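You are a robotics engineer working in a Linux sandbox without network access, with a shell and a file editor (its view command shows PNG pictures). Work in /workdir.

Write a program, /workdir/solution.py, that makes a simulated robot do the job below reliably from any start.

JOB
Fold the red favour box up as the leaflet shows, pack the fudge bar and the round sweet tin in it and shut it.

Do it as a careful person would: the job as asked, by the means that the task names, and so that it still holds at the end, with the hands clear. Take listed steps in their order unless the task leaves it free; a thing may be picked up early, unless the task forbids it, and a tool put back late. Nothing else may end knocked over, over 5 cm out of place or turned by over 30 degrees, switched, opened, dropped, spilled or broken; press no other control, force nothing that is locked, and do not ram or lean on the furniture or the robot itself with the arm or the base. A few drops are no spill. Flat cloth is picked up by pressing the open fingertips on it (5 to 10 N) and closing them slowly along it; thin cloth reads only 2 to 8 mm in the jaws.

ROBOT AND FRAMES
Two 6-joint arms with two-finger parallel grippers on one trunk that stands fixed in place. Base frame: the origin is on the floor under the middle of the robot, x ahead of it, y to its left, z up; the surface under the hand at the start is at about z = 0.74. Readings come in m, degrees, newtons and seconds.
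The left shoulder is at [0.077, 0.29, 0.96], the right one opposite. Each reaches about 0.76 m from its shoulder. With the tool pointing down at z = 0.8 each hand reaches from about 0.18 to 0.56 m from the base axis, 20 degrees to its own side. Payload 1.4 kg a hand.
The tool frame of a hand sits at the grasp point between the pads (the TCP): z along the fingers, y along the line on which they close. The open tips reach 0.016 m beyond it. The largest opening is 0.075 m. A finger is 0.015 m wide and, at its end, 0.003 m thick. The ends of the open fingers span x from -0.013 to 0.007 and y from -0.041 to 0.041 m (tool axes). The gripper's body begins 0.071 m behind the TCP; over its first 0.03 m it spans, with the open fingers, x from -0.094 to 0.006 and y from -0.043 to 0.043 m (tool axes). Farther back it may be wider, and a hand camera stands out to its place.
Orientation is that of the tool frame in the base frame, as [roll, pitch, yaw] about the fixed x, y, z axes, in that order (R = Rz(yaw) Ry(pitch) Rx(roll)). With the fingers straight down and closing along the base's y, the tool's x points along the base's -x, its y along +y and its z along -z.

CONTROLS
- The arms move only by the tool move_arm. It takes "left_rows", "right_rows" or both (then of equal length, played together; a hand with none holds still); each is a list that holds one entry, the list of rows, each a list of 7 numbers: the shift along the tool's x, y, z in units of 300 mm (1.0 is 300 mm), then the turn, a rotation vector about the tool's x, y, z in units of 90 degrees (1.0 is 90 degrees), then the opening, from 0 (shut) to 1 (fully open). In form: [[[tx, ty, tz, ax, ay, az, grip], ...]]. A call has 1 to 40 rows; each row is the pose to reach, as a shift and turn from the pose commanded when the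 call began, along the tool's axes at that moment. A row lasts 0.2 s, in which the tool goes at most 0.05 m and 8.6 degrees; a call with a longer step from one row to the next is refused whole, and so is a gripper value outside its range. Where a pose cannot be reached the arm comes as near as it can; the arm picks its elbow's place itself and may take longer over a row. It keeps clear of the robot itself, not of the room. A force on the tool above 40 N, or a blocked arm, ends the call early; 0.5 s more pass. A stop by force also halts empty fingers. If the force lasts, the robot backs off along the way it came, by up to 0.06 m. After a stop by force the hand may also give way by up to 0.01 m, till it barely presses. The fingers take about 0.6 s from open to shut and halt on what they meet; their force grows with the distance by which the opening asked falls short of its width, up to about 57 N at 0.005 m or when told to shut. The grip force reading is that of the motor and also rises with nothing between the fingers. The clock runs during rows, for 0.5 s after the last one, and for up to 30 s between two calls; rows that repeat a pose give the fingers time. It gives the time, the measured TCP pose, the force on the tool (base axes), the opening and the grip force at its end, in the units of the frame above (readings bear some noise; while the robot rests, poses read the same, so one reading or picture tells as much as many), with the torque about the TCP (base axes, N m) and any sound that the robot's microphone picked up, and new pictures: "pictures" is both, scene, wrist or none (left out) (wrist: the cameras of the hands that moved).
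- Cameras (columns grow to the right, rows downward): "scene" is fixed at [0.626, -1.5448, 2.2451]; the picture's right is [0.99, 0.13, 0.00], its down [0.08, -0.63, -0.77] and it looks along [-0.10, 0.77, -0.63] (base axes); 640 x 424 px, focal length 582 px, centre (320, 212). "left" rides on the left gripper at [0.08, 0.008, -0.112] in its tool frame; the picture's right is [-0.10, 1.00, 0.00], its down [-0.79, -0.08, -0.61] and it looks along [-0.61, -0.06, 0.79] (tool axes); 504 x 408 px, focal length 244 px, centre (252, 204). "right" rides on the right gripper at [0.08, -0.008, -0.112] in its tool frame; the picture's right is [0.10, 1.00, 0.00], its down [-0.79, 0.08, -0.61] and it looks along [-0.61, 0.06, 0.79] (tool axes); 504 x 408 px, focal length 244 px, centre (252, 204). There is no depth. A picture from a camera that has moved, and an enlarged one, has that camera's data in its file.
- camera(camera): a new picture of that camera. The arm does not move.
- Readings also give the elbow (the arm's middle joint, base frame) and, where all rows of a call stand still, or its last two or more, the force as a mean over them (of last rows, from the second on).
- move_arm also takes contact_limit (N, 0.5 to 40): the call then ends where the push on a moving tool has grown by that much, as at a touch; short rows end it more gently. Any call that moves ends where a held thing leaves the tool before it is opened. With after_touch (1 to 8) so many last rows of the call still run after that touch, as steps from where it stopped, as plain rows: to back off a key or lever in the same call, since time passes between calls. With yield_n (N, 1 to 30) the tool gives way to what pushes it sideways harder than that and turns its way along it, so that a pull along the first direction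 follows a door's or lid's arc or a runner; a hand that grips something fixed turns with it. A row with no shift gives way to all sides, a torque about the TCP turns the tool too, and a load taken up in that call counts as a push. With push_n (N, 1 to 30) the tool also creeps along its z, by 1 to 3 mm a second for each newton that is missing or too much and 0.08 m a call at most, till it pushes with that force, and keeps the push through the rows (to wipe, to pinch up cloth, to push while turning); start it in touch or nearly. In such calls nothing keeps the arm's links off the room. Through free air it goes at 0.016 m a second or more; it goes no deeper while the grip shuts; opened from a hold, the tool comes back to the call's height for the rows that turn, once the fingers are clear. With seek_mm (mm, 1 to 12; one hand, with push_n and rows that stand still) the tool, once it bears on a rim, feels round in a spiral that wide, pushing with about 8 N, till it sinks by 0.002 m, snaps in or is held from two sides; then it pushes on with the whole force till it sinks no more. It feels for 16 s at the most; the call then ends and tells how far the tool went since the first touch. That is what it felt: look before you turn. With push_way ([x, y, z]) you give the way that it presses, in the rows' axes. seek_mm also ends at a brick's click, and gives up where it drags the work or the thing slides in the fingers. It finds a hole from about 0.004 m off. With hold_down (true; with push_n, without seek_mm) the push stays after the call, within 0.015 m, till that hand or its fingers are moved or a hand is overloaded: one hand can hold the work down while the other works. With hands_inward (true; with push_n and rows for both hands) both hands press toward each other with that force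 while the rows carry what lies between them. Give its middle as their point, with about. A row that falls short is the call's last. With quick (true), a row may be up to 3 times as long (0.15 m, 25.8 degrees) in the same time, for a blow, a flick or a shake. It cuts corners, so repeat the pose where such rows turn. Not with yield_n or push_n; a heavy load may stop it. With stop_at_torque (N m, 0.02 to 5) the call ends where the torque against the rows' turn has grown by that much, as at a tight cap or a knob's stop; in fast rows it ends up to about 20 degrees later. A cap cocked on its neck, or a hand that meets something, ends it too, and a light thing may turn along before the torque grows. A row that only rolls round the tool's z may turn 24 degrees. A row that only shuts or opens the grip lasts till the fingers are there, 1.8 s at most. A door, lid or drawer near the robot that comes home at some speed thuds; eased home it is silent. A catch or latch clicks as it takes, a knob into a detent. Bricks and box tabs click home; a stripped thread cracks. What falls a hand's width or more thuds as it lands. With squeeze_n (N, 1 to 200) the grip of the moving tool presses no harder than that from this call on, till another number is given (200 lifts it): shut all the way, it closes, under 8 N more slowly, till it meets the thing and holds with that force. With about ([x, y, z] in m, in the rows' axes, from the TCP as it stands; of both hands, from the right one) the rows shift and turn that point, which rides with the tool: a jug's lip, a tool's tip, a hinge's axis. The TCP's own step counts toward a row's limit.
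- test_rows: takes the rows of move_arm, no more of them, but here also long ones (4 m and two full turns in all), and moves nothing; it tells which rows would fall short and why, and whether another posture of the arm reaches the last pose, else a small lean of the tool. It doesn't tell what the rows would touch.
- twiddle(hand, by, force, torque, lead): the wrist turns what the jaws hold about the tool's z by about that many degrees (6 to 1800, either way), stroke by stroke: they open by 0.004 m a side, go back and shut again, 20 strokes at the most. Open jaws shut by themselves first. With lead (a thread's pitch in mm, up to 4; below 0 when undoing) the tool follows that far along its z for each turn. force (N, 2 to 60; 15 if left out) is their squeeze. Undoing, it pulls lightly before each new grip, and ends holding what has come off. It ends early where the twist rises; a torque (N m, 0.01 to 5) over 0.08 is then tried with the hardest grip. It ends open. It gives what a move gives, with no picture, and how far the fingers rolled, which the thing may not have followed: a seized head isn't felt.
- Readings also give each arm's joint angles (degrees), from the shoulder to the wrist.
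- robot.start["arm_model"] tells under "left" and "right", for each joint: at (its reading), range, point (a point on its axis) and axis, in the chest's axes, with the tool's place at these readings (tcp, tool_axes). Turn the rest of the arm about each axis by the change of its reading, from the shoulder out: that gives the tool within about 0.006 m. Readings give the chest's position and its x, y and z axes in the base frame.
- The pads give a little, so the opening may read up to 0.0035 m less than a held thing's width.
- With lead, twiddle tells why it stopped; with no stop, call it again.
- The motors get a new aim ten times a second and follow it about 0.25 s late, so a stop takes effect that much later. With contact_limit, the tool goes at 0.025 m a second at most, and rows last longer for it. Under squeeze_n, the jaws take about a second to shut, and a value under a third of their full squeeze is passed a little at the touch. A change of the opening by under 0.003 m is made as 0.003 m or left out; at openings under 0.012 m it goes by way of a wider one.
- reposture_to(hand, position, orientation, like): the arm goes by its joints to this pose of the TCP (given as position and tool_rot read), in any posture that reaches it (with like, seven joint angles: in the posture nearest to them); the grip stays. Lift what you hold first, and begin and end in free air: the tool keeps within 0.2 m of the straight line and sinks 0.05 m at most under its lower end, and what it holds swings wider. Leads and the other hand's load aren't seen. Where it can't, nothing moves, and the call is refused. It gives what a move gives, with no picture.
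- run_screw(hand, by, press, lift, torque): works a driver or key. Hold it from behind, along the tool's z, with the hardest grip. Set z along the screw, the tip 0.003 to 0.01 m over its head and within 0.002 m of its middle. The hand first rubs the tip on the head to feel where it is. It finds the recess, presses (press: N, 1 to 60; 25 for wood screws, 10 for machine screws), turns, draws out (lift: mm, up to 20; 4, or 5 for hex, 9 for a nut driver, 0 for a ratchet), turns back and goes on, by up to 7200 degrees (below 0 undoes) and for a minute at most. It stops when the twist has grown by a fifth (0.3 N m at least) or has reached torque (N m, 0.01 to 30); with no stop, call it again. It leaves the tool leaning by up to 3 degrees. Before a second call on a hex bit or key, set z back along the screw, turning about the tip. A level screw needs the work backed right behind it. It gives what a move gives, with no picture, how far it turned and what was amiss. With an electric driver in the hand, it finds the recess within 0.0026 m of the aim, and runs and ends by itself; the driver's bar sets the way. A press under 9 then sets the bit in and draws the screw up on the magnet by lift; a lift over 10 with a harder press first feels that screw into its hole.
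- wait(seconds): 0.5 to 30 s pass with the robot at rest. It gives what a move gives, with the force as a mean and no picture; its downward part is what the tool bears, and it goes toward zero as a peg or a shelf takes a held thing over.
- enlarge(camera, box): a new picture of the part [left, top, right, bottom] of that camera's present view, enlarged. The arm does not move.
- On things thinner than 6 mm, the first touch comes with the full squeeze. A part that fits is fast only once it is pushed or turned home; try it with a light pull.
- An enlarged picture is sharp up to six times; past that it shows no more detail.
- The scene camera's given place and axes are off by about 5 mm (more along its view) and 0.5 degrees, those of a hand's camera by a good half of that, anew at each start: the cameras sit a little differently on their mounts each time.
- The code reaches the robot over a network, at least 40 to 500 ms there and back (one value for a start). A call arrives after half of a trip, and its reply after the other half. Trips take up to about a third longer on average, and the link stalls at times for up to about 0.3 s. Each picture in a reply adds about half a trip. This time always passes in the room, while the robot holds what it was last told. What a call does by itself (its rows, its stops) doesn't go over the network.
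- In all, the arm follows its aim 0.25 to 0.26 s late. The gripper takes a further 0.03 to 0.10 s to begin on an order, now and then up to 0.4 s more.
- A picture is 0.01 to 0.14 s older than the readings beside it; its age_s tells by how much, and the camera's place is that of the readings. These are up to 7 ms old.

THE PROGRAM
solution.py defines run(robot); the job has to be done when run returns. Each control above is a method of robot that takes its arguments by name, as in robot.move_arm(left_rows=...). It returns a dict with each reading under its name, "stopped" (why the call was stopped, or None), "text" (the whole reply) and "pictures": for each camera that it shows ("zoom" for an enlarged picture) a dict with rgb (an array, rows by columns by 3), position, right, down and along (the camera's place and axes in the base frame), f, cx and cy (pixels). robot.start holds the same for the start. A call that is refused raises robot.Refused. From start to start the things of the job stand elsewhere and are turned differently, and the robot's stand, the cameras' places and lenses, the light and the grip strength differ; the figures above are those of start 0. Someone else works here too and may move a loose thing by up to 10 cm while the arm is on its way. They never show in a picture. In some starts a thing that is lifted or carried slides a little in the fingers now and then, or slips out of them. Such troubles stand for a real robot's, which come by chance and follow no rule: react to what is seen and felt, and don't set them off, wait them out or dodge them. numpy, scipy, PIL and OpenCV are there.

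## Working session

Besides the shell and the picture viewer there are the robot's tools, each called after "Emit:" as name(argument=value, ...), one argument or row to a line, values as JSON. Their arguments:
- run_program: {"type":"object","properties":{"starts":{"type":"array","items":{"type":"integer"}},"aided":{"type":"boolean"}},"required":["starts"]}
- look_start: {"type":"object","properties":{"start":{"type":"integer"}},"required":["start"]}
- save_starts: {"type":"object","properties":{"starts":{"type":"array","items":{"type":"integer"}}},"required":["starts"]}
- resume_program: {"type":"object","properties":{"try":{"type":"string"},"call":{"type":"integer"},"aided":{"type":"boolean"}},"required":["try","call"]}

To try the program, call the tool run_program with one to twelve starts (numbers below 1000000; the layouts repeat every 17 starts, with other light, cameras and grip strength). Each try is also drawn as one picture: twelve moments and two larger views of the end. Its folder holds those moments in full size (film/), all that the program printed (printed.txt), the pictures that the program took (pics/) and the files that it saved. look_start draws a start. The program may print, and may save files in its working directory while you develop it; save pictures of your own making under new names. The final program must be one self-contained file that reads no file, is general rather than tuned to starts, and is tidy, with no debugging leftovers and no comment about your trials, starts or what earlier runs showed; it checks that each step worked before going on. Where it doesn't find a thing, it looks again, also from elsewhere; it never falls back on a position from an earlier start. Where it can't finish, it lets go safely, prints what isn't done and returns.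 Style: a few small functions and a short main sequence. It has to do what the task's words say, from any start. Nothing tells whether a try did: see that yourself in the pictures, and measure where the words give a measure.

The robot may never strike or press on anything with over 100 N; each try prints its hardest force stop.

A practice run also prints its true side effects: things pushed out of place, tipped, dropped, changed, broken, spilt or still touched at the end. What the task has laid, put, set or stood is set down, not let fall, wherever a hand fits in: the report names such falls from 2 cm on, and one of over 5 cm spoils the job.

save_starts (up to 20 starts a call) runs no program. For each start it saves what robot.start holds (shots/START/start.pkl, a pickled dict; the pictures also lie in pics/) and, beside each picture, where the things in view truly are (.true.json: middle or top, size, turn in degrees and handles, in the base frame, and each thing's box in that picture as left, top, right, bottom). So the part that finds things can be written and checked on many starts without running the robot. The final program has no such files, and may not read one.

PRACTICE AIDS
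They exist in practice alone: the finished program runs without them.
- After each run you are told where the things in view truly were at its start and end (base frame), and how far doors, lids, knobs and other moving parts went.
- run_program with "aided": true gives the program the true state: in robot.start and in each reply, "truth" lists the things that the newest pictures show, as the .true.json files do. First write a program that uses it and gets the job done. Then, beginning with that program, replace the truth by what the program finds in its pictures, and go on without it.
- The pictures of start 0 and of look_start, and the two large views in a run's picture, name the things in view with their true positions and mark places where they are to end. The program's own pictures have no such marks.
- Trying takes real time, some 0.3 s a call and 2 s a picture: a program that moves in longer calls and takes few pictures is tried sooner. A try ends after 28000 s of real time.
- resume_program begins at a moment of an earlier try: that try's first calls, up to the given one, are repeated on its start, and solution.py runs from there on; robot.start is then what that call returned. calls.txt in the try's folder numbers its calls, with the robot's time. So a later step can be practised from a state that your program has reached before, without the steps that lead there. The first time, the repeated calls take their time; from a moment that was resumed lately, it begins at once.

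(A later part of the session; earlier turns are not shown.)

```bash
cd /workdir/dev; ./py - <<'EOF'
from ed import *
show('d','rectify');show('d','level_grid')
from ld import *
ims=[];reds=[]
for f in ('067_start14/sight0502','067_start14/sight0504','067_start3/sight0429','067_start1/sight0558','067_start14/sight0456'):
    st,t,V=load('/workdir/runs/'+f+'.pkl')
    P=pics('/workdir/runs/'+f.split('/')[0]);c,p,a=st['views'][0];im=np.array(Image.open(P[p['rgb']]).convert('RGB'));ims.append(im[:280,60:440]);reds.append((im*(~V[0].red&np.isinf(V[0].cover))[...,None])[:280,60:440])
grid(ims+reds,5,scale=.72)
EOF
grep -n "LEAST_FIT =" src/d_room.py
```

```text
def rectify(view, eye, image, grid):
    """The image's values at these points of the room; NaN where the view does not show them."""
    points = apply(inv(eye), grid)
    values = sample(image, view.project(points))
    values[~view.shows(points)] = np.nan
    return values
def level_grid(centre, reach, cell):
    steps = np.arange(-reach, reach, cell)
    return centre + np.stack(np.meshgrid(steps, steps, [0], indexing="ij"), -1)[:, :, 0]
7:LEAST_FIT = {"board": 0.3, "fudge bar": 0.92, "sweet tin": 2}
```

View /workdir/pics/z.png

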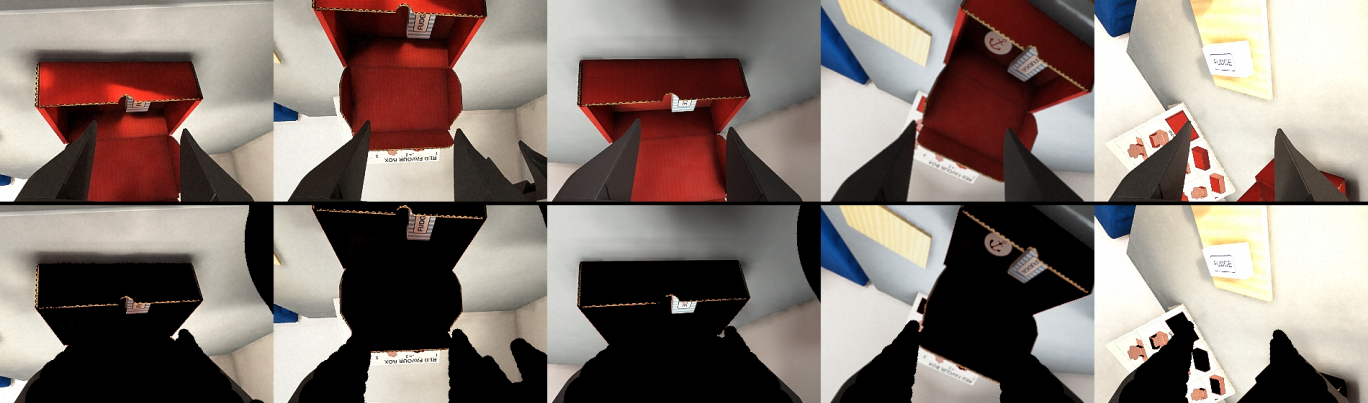

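```bash
cd /workdir/dev; cat > /tmp/e.py <<'EOF'
from ed import *
fn('h','''def seen_in_box(arm, name):
    """Look down into the box for a pale patch that the other thing does not account for, and note how it lies."""
    rig, (other,) = arm.rig, set(GOODS) - {name}
    watch(arm, apply(rig.box, mm(0, -60, 270)), apply(rig.box, 0.06 * Y), point=rig.tracker.mounts[arm.hand][:3, 3])
    view = rig.view(arm.hand)
    grid = apply(rig.box, level_grid((rig.room.things[name][2, 3] - TABLE) * Z, 0.08, 0.002) * (1, 0.7, 1))
    pale = rectify(view, rig.tracker.camera(view, rig.tracker.state), ~view.red, grid) > 0.5
    pale = ndimage.median_filter(pale, 7) & (rig.room.gap_to(other, grid) > 0.012)
    if pale.mean() < 0.04:
        return False
    along = np.linalg.eigh(np.cov(grid[pale].T))[1][:, -1]
    rig.room.things[name] = pose(grid[pale].mean(0), bearing(along[1], along[0]) * Z)
    return True
''','in_box')
sub('h','''            locate(rig, name)
            if in_box(rig, name):
                return rig.unpacked.remove(name)
            pick_up''','''            if norm((rig.room.things[name] - rig.box)[:2, 3]) < 0.17 and seen_in_box(arm, name):
                return rig.unpacked.remove(name)
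            locate(rig, name)
            pick_up''')
sub('e','''def watch(arm, place, target, roll=None):
    """Take the open hand to this place, with its camera on the target and, if given, its wrist at this roll, as near as it can."""
    poses = tips_at(place)
''','''def watch(arm, place, target, roll=None, point=TIP * Z):
    """Take a point of the open hand to this place, with its camera on the target and, if given, its wrist near this roll."""
    poses = pose(place) @ ATTITUDES @ pose(-point)
''')
sub('d','''        colours[self.to_edge[cell_of(grid)] < -0.02] = np.nan
''','''        card = ndimage.maximum_filter(ndimage.minimum_filter(view.red, 15), 23)
        colours[(self.to_edge[cell_of(grid)] < -0.02) | (rectify(view, eye, card, grid) > 0)] = np.nan
''')
s=open('harness.py').read()
s+='''_sib=seen_in_box
def seen_in_box(arm,name):
    x=DEV['T'].get({'sweet tin':'round sweet tin'}.get(name,name))
    if LOCAL(arm.rig): return (abs(apply(inv(arm.rig.box),np.array(x['centre']))[:2])<(.07,.04)).all()
    r=_sib(arm,name);T=inv(arm.rig.box)@arm.rig.room.things[name];DEV.pop('views');print('+' if r else '!',DEV['n'],'inbox',name[:5],r,I(T[:3,3]*1000),I(turn_of(T)[2:]));return r
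'''
open('harness.py','w').write(s)
s=open('kin.py').read();open('kin.py','w').write(s.replace("import base\n","import base\ndef _sib(arm,name):\n    r=arm.rig;watch(arm,apply(r.box,mm(0,-60,270)),apply(r.box,.06*Y),point=r.tracker.mounts['right'][:3,3]);return norm((r.room.things[name]-r.box)[:2,3])<.06\nbase.seen_in_box=_sib\n",1))
EOF
./py /tmp/e.py; cat > /tmp/t.py <<'EOF'
from kin import *
A=dict(fw=90,bw=90,row=90,low=90,rwt=90,lwt=90,riw=90,liw=90,rfe=90,lfe=90,rbe=90,lbe=90,llw=85,rlw=85,tf=50)
for p in ((.41,.137,-50),(.365,.13,-48),(.38,.02,-44)):
    r=rig_at(12,place=p,**A);r.room.things['a']=r.box;base.seen_in_box(r.right,'a');c=apply(inv(r.right.tool@r.tracker.mounts['right'])@r.box,mm((-60,-45,20),(60,-45,20),(-60,45,20),(60,45,20)))
    print(att(r,r.right.tool),I((c[:,:2]/c[:,2:]*244+(252,204)).ravel()),I(r.right.clearance(r.right.joints[None],JAWS).min(1)*1000))
EOF
./py /tmp/t.py; cd ../runs; grep -B2 -A1 -E "NOTE (135|330)" 067_start1/log.txt | cut -c1-100; echo == 2; sed -n '/MARK ears/,/NOTE 345/p' 067_start2/log.txt | grep -v -E "^\+|ear_hands|let_go|end_front" | sed -E 's/^[.] //' | cut -c1-110 | head -42
```

```text
. 133 end_front l -57 -69 28 e -1 2 -1 F 4 -2 16 w2.0/55 [350 228 -80] fw:82 
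? plan pin r 1:c24
!NOTE 135 stopped in row 4 (right hand):  at 40 N 
. 135 pin r 93 85 5 e 0 0 0 F -4 4 1 w0.4/1 [350 227 -81] 
--
. 328 roll_flap l -96 1 9 e 1 1 -1 F -1 -8 26 w27.7/20 [375 187 -86] bw:89 lfe:90 lbe:90 low:90 lwt:
. 329 roll_flap l -106 3 10 e -1 3 -2 F 0 -1 10 w8.6/39 [375 186 -87] lwt:69 liw:111 
!NOTE 330 stopped in row 3 (left hand):  at 43 N 
. 330 roke_down l -105 2 8 e 0 0 0 F 1 -4 19 w8.6/39  lwt:71 liw:109 
== 2
MARK ears 222 t=431 [374 187 -86] fw:82 bw:45 rfe:86 rbe:86 lfe:86 lbe:82
228 lip_under l -67 -80 58 e -6 2 1 F 1 1 0 w2.1/56 [368 196 -85 z27 t11] fw:68 low:5 
229 lip_under r 192 2 14 e 0 2 0 F 0 -2 1 w0.0/38 [365 192 -85 z28 t12] row:3 
230 lip_under l -53 -85 29 e 1 -3 -1 F -1 -5 12 w2.1/56 [363 185 -85] fw:77 bw:47 row:18 rwt:9 riw:8 low:1 
231 aise_flap r 187 -3 59 e 0 -3 1 F -1 -1 1 w0.0/38 [364 186 -85] row:43 rwt:1 riw:1 
244 take_hold r 55 -72 31 e 0 2 0 F 2 -1 0 w2.1/56 [368 186 -85] 
251 rop_walls l -111 -6 57 e -3 -3 -3 F 3 3 19 w74.9/0 [372 188 -85] bw:92 l:-2 rbe:88 
! 259 look confirm 0.77  d 0 3 -1 row:36/42
260 roll_flap r 99 5 15 e 2 5 5 F 6 -3 8 w26.2/4  rfe:90 row:89 rwt:98 riw:63 
261 roll_flap r 106 4 16 e 1 4 4 F -1 0 5 w8.4/43 [372 189 -85] rwt:69 riw:111 
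262 roke_down r 108 1 11 e 3 -3 -5 F 1 0 22 w8.8/29  
!NOTE 263 heard: click, click
263 roke_down r 110 -1 4 e 5 -6 -7 F 2 -2 26 w8.8/23  rwt:80 riw:100 
!NOTE 264 stopped in row 2 (right hand):  at 40 N 
264 roll_flap r 115 -2 3 e 0 0 0 F -4 2 2 w37.4/0  lfe:84 
Trying again: the right hand was stopped on its way.
! 271 look attempt 0.85  d 1 0 0 fw:89/90 bw:90/91 rfe:81/90 rbe:83/90 row:91/90 rwt:47/80 riw:53/99 lfe:81/84
! 275 look take_hold 0.84  d 1 0 0 rfe:82/90 rwt:45/80
! plan take_hold r 1:c603
! 279 look confirm 0.85  d 0 0 0 rfe:84/90 rbe:83/90 rwt:46/80 riw:44/99
280 take_hold r 52 -68 30 e -3 -1 -1 F 1 1 2 w2.4/56  
? plan prop_walls l 0:c27
! 285 look confirm 0.81  d 1 0 -1 rfe:84/90 rbe:81/90 rwt:47/80 riw:45/99
287 rop_walls l -111 -2 57 e -3 1 -3 F 0 2 24 w74.9/0  
! 291 look prop_walls 0.85*  d 1 1 -1 fw:91/91 bw:90/91 row:89/90 rwt:51/80 riw:47/99
! 295 look confirm 0.86*  d 1 0 -1 rfe:82/90 rbe:83/90 rwt:49/80 riw:44/99
296 roll_flap r 97 0 8 e 0 0 -2 F 4 -3 0 w26.6/0  
297 roll_flap r 104 -1 9 e -1 -1 -3 F -5 4 0 w8.4/56  
298 roke_down r 106 -8 0 e 1 -7 -9 F 3 0 25 w8.8/30  
299 roke_down r 107 -9 -6 e 3 -8 -6 F 2 -1 29 w9.1/24  
300 roke_down r 107 -9 -11 e 3 -8 -5 F 2 0 32 w9.1/24  
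301 roke_down r 107 -10 -12 e 3 -8 -1 F 3 -1 38 w9.1/17  
!NOTE 302 stopped in row 3 (right hand):  at 40 N 
302 roke_down r 104 -4 -1 e 0 0 0 F 1 -1 17 w9.1/17  
303 roll_flap r 106 1 81 e 1 1 -11 F 0 1 -1 w49.7/0 [372 192 -85] 
!SYNC right -4 -3 -11
309 atten_top r 103 -9 58 e 2 -9 -12 F 9 -1 25 w0.0/41 [373 193 -85] rwt:94 riw:86 lfe:86 
310 atten_top r 81 -15 78 e 0 -3 -9 F -1 1 0 w0.0/41 [372 195 -85] lfe:89 
Trying again: the tabs of the right inner wall have not clicked home.
! 317 look attempt 0.90  d 1 0 0 fw:89/91 bw:90/91 rfe:96/90 rbe:82/90 row:90/90 rwt:47/93 riw:50/86 lfe:83/86
!SYNC right 2 -1 -10
! 321 look take_hold 0.87  d 0 1 0 rfe:96/90 rwt:47/93Traceback (most recent call last):
  File "/tmp/t.py", line 4, in <module>
    r=rig_at(12,place=p,**A);r.room.things['a']=r.box;base.seen_in_box(r.right,'a');c=apply(inv(r.right.tool@r.tracker.mounts['right'])@r.box,mm((-60,-45,20),(60,-45,20),(-60,45,20),(60,45,20)))
                                                      ~~~~~~~~~~~~~~~~^^^^^^^^^^^^^
  File "/workdir/dev/kin.py", line 58, in _sib
    r=arm.rig;watch(arm,apply(r.box,mm(0,-60,270)),apply(r.box,.06*Y),point=r.tracker.mounts['right'][:3,3]);return norm((r.room.things[name]-r.box)[:2,3])<.06
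              ~~~~~^^^^^^^^^^^^^^^^^^^^^^^^^^^^^^^^^^^^^^^^^^^^^^^^^^^^^^^^^^^^^^^^^^^^^^^^^^^^^^^^^^^^^^^^^
  File "/workdir/dev/src/e_rig.py", line 129, in watch
    costs = arm.strain(Step(poses, JAWS))[1].sum(0) + misses**2 / 10
            ~~~~~~~~~~^^^^^^^^^^^^^^^^^^^
  File "/workdir/dev/src/c_motion.py", line 201, in strain
    gaps = self.gaps(links[play > 0], max(step.jaws, CARD), step.panels)
  File "/workdir/dev/src/c_motion.py", line 188, in gaps
    balls[:, 2] - TABLE, self.rig.room.gap(balls, berth) - berth]
                         ~~~~~~~~~~~~~~~~~^^^^^^^^^^^^^^
  File "/workdir/dev/src/d_room.py", line 141, in gap
    return np.min([self.to_tall[cell_of(points - self.lean[cell_of(points)] * (points[..., 2:] - TABLE))] + leeway,
                  ^^^^^^^^^^^^^^^^^^^^^^^^^^^^^^^^^^^^^^^^^^^^^^^^^^^^^^^^^^^^^^^^^^^^^^^^^^^^^^^^^^^^^^^^^^^^^^^^^
                   *(self.gap_to(name, points) + leeway for name in self.things),
                   ^^^^^^^^^^^^^^^^^^^^^^^^^^^^^^^^^^^^^^^^^^^^^^^^^^^^^^^^^^^^^^
                   *(norm(points - points.clip(*block), axis=-1) for block in TRUNK)], 0)
                   ^^^^^^^^^^^^^^^^^^^^^^^^^^^^^^^^^^^^^^^^^^^^^^^^^^^^^^^^^^^^^^^^^^
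  File "/workdir/dev/src/d_room.py", line 142, in <genexpr>
    *(self.gap_to(name, points) + leeway for name in self.things),
      ~~~~~~~~~~~^^^^^^^^^^^^^^
  File "/workdir/dev/src/d_room.py", line 115, in gap_to
    outside = abs(apply(inv(self.things[name]), points) + SIZES[name] * Z / 2) - SIZES[name] / 2
                                                          ~~~~~^^^^^^
KeyError: 'a'
```

```bash
cd /workdir/dev; cat > /tmp/e.py <<'EOF'
from ed import *
sub('c','''    @property
    def pressure(self):
        """The force with which the tool bears down."""
        return self.rig.readings[self.hand + "_ft_force"][2]

''','')
sub('c','''    def trim(self):''','''    def bear_down(self, step, force):
        """Press down with this force, by feel, and return what has to be asked for to get it."""
        self.move(step._replace(force=0 * Z), step._replace(force=-0.6 * force * Z))
        force -= np.clip(self.rig.readings[self.hand + "_ft_force"][2] - 0.6 * force, -4, 14)
        self.move(step._replace(force=-force * Z))
        return force

    def trim(self):''')
sub('c','''        self.follow([(joints, self.preload, width) for way, width in legs for joints in way])
''','''        self.follow([(joints, self.preload, width) for way, width in legs for joints in way])
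        if norm((self.reading() - self.command)[:3, 3]) > 0.009:
            self.synchronise()
            self.follow([(end, self.preload, self.jaws)])
''')
sub('g','''    arm.move(pinch(JAWS, JAWS), pinch(JAWS, JAWS, 18))
    down = np.clip(36 - arm.pressure, 6, 22)
    arm.move(pinch(JAWS, JAWS, down))
''','''    down = arm.bear_down(pinch(JAWS, JAWS), 18)
''')
sub('f','''    arm.move(Step(down.pose), Step(down.pose, 0, -24 * Z))''','''    arm.bear_down(down, 24)''')
sub('g','''    arm.move(stand, stand._replace(force=-18 * Z))''','''    arm.bear_down(stand, 20)''')
sub('g','''    rig.clicks = 0
    arm.move(*steps, pace=0.012)''','''    arm.move(*steps, pace=0.012)''')
sub('g','''    with suppress(Failed):
        stroke_down(arm)
    arm.move(Step(arm.tool), Step(arm.tool, 0.05), Step(pose(0.08 * Z) @ nip, 0.05), squeeze_n=200)
''','''    stroke_down(arm)
    arm.move(Step(arm.tool))
    arm.move(Step(arm.tool, 0.02), *(Step(pose(up * Z) @ nip, 0.045) for up in (0.01, 0.08)), squeeze_n=200)
''')
sub('g','''        if arm.rig.clicks < 2:
            arm.move(''','''        if arm.rig.clicks >= 2:
            break
        with suppress(Failed):
            arm.move(''')
fn('g','''def fold_side(arm):
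    """Raise the outer wall on this hand's side, roll the inner wall over the ears and seat its tabs."""
    rig, outer = arm.rig, f"{arm.hand} outer wall"
    if not rig.clicks:
        carry(arm.other, SIDE_ZONE)
        if rig.angle(outer) < 28:
            fold_ears(arm)
            raise_flap(arm)
        if rig.locked or rig.angle(outer) > 80:
            hold(arm.other, 90)
        else:
            prop_walls(rig)
        roll_flap(arm)
    rig.lock([*flap(arm, 90, 90, 90), "front wall", "back wall"])
    flatten_top(arm)
    if not rig.clicks:
        rig.expect(flap(arm, 90, 90, 90) | flap(arm, 48, 45, 55) | (SPRUNG_BACK if arm is rig.right else {}))
        raise Failed(f"the tabs of the {arm.hand} inner wall have not clicked home")
    rig.clicks = 0
''')
EOF
./py /tmp/e.py; sed -i "s/\['a'\]/['sweet tin']/; s/right,'a')/right,'sweet tin')/" /tmp/t.py; ./py /tmp/t.py; cd ../runs; grep -B3 "box has moved" 067_start14/log.txt | cut -c1-100; for s in 1 12 14 3; do echo "$s: $(grep -E "MARK (ears|tuck)" 067_start$s/log.txt | sed -E 's/.*\] //' | tr '\n' '|') $(grep -c "sweep [lr]" 067_start$s/log.txt) sweeps; $(grep -E "^!.*look" 067_start$s/log.txt | sed -E 's/^! //; s/ look//' | tr '\n' '|')"; done; grep -E "shut_lid r|lower_lid r" 067_start12/log.txt | cut -c1-100
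```

```text
-2 -6 8|8 4 5 286 209 375 113 226 153 300 55 30
-2 -5 8|8 3 5 287 211 373 112 226 157 296 57 20
3 -3 9|-9 2 4 186 51 222 181 282 33 301 159 13
. 188 take_hold l -55 -74 30 e 0 -1 -1 F -1 2 0 w2.3/50 [364 161 -88] 
. 189 end_front l -54 -57 29 e 1 8 -1 F -1 -1 9 w2.3/50 [375 161 -88] fw:90 
+ 193 look confirm 0.74*  d 0 1 0
Trying again: the box has moved.
1: fw:82 bw:44 rfe:86 rbe:86 lfe:86 lbe:83|fw:90 bw:89 tf:50 rlw:84 llw:84| 6 sweeps; 199 confirm 0.62**  d 1 -1 1 lbe:3/8|241 sweep 0.79  d 1 0 0 fw:82/82 rfe:95/86|270 confirm 0.73  d -1 0 1 rwt:7/1|276 confirm 0.75  d 1 -1 0 rwt:10/1|282 prop_walls 0.74  d -1 1 0 fw:91/89 bw:92/92 row:40/42 rwt:10/1|286 confirm 0.78  d -1 1 0 rwt:10/1|364 sweep 0.79  d -1 1 0 llw:96/84|461 pack 0.79  d 1 -1 1 llw:78/84|530 attempt 0.83  d 1 0 0 tf:46/46 rlw:76/84 llw:84/84|590 shut_lid 0.65**  d 1 0 0 l:91/91 tf:93/89 rlw:83/89|
12: fw:82 bw:44 rfe:86 rbe:86 lfe:86 lbe:82|fw:90 bw:89 tf:50 rlw:85 llw:84| 7 sweeps; 249 confirm 0.80  d -2 1 0 row:37/42 rwt:7/1|287 confirm 0.80  d -1 0 0 liw:-4/1|475 confirm 0.81  d -1 1 0 l:42/41 tf:55/53 rlw:82/87|
14: fw:83 bw:48 rfe:86 rbe:81 lfe:86 lbe:82|fw:90 bw:89 tf:50 rlw:85 llw:85| 8 sweeps; 413 sweep 0.90  d 0 1 0 rlw:52/84|417 confirm 0.88  d 0 0 0 rlw:55/81|532 attempt 0.88  d 0 0 0 tf:50/50 rlw:69/85 llw:85/85|
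3: fw:83 bw:44 rfe:86 rbe:84 lfe:86 lbe:83|fw:91 bw:89 tf:50 rlw:81 llw:80| 7 sweeps; 
. 463 lower_lid r -1 16 210 e -1 2 3 F 0 -4 0 w0.0/38 [414 138 -50] bw:91 l:25 
. 471 shut_lid r 20 -23 172 e 0 2 0 F -1 -3 1 w50.0/0  l:41 tf:52 rlw:87 llw:87 
. 479 shut_lid r 22 -31 135 e 2 -6 -5 F 1 -5 5 w42.5/1  l:49 tf:94 
. 482 shut_lid r 24 -52 60 e 4 6 -5 F 0 4 8 w60.7/1  l:91 tf:89 
. 483 shut_lid r 21 -60 104 e 1 -1 -1 F 0 0 -2 w60.7/0  
```

```bash
cd /workdir/dev; cat > /tmp/e.py <<'EOF'
from ed import *
sub('e','axis=1).max() > 0.012:','axis=1).max() > 0.018:')
sub('h','(3, 2, 1, 0)','(4, 3, 2, 1, 0)')
EOF
./py /tmp/e.py; ./py kin.py 5,9 all | cut -c1-100; timeout 400 python3 go.py local 8 front from=sur | tail -3 | cut -c1-150; python3 go.py real 0 sur-end set="RETRY=1;ONCE=('shut',)"
```

```text
back bear_down.l oth rlw/L4: 5:-31 9:-18
ears sweep_rfe.r costh: 5:103
shut shut_lid.r oth bw/L6: 5:-3
shut brace.l costh: 5:267
front bend_front.l lim: 9:-0
 53s
. 103 carry l 71 -70 39 e 2 2 1 F 0 0 1 w2.4/0 [341 208 -91 z5 t2] fw:81 bw:-1 l:1 rbe:3 row:2 
MARK front 114 t=140 [344 206 -92 z1 t1] fw:70 rbe:2 rwt:2 riw:3 rlw:3 lbe:3 llw:3
 real 30s
```

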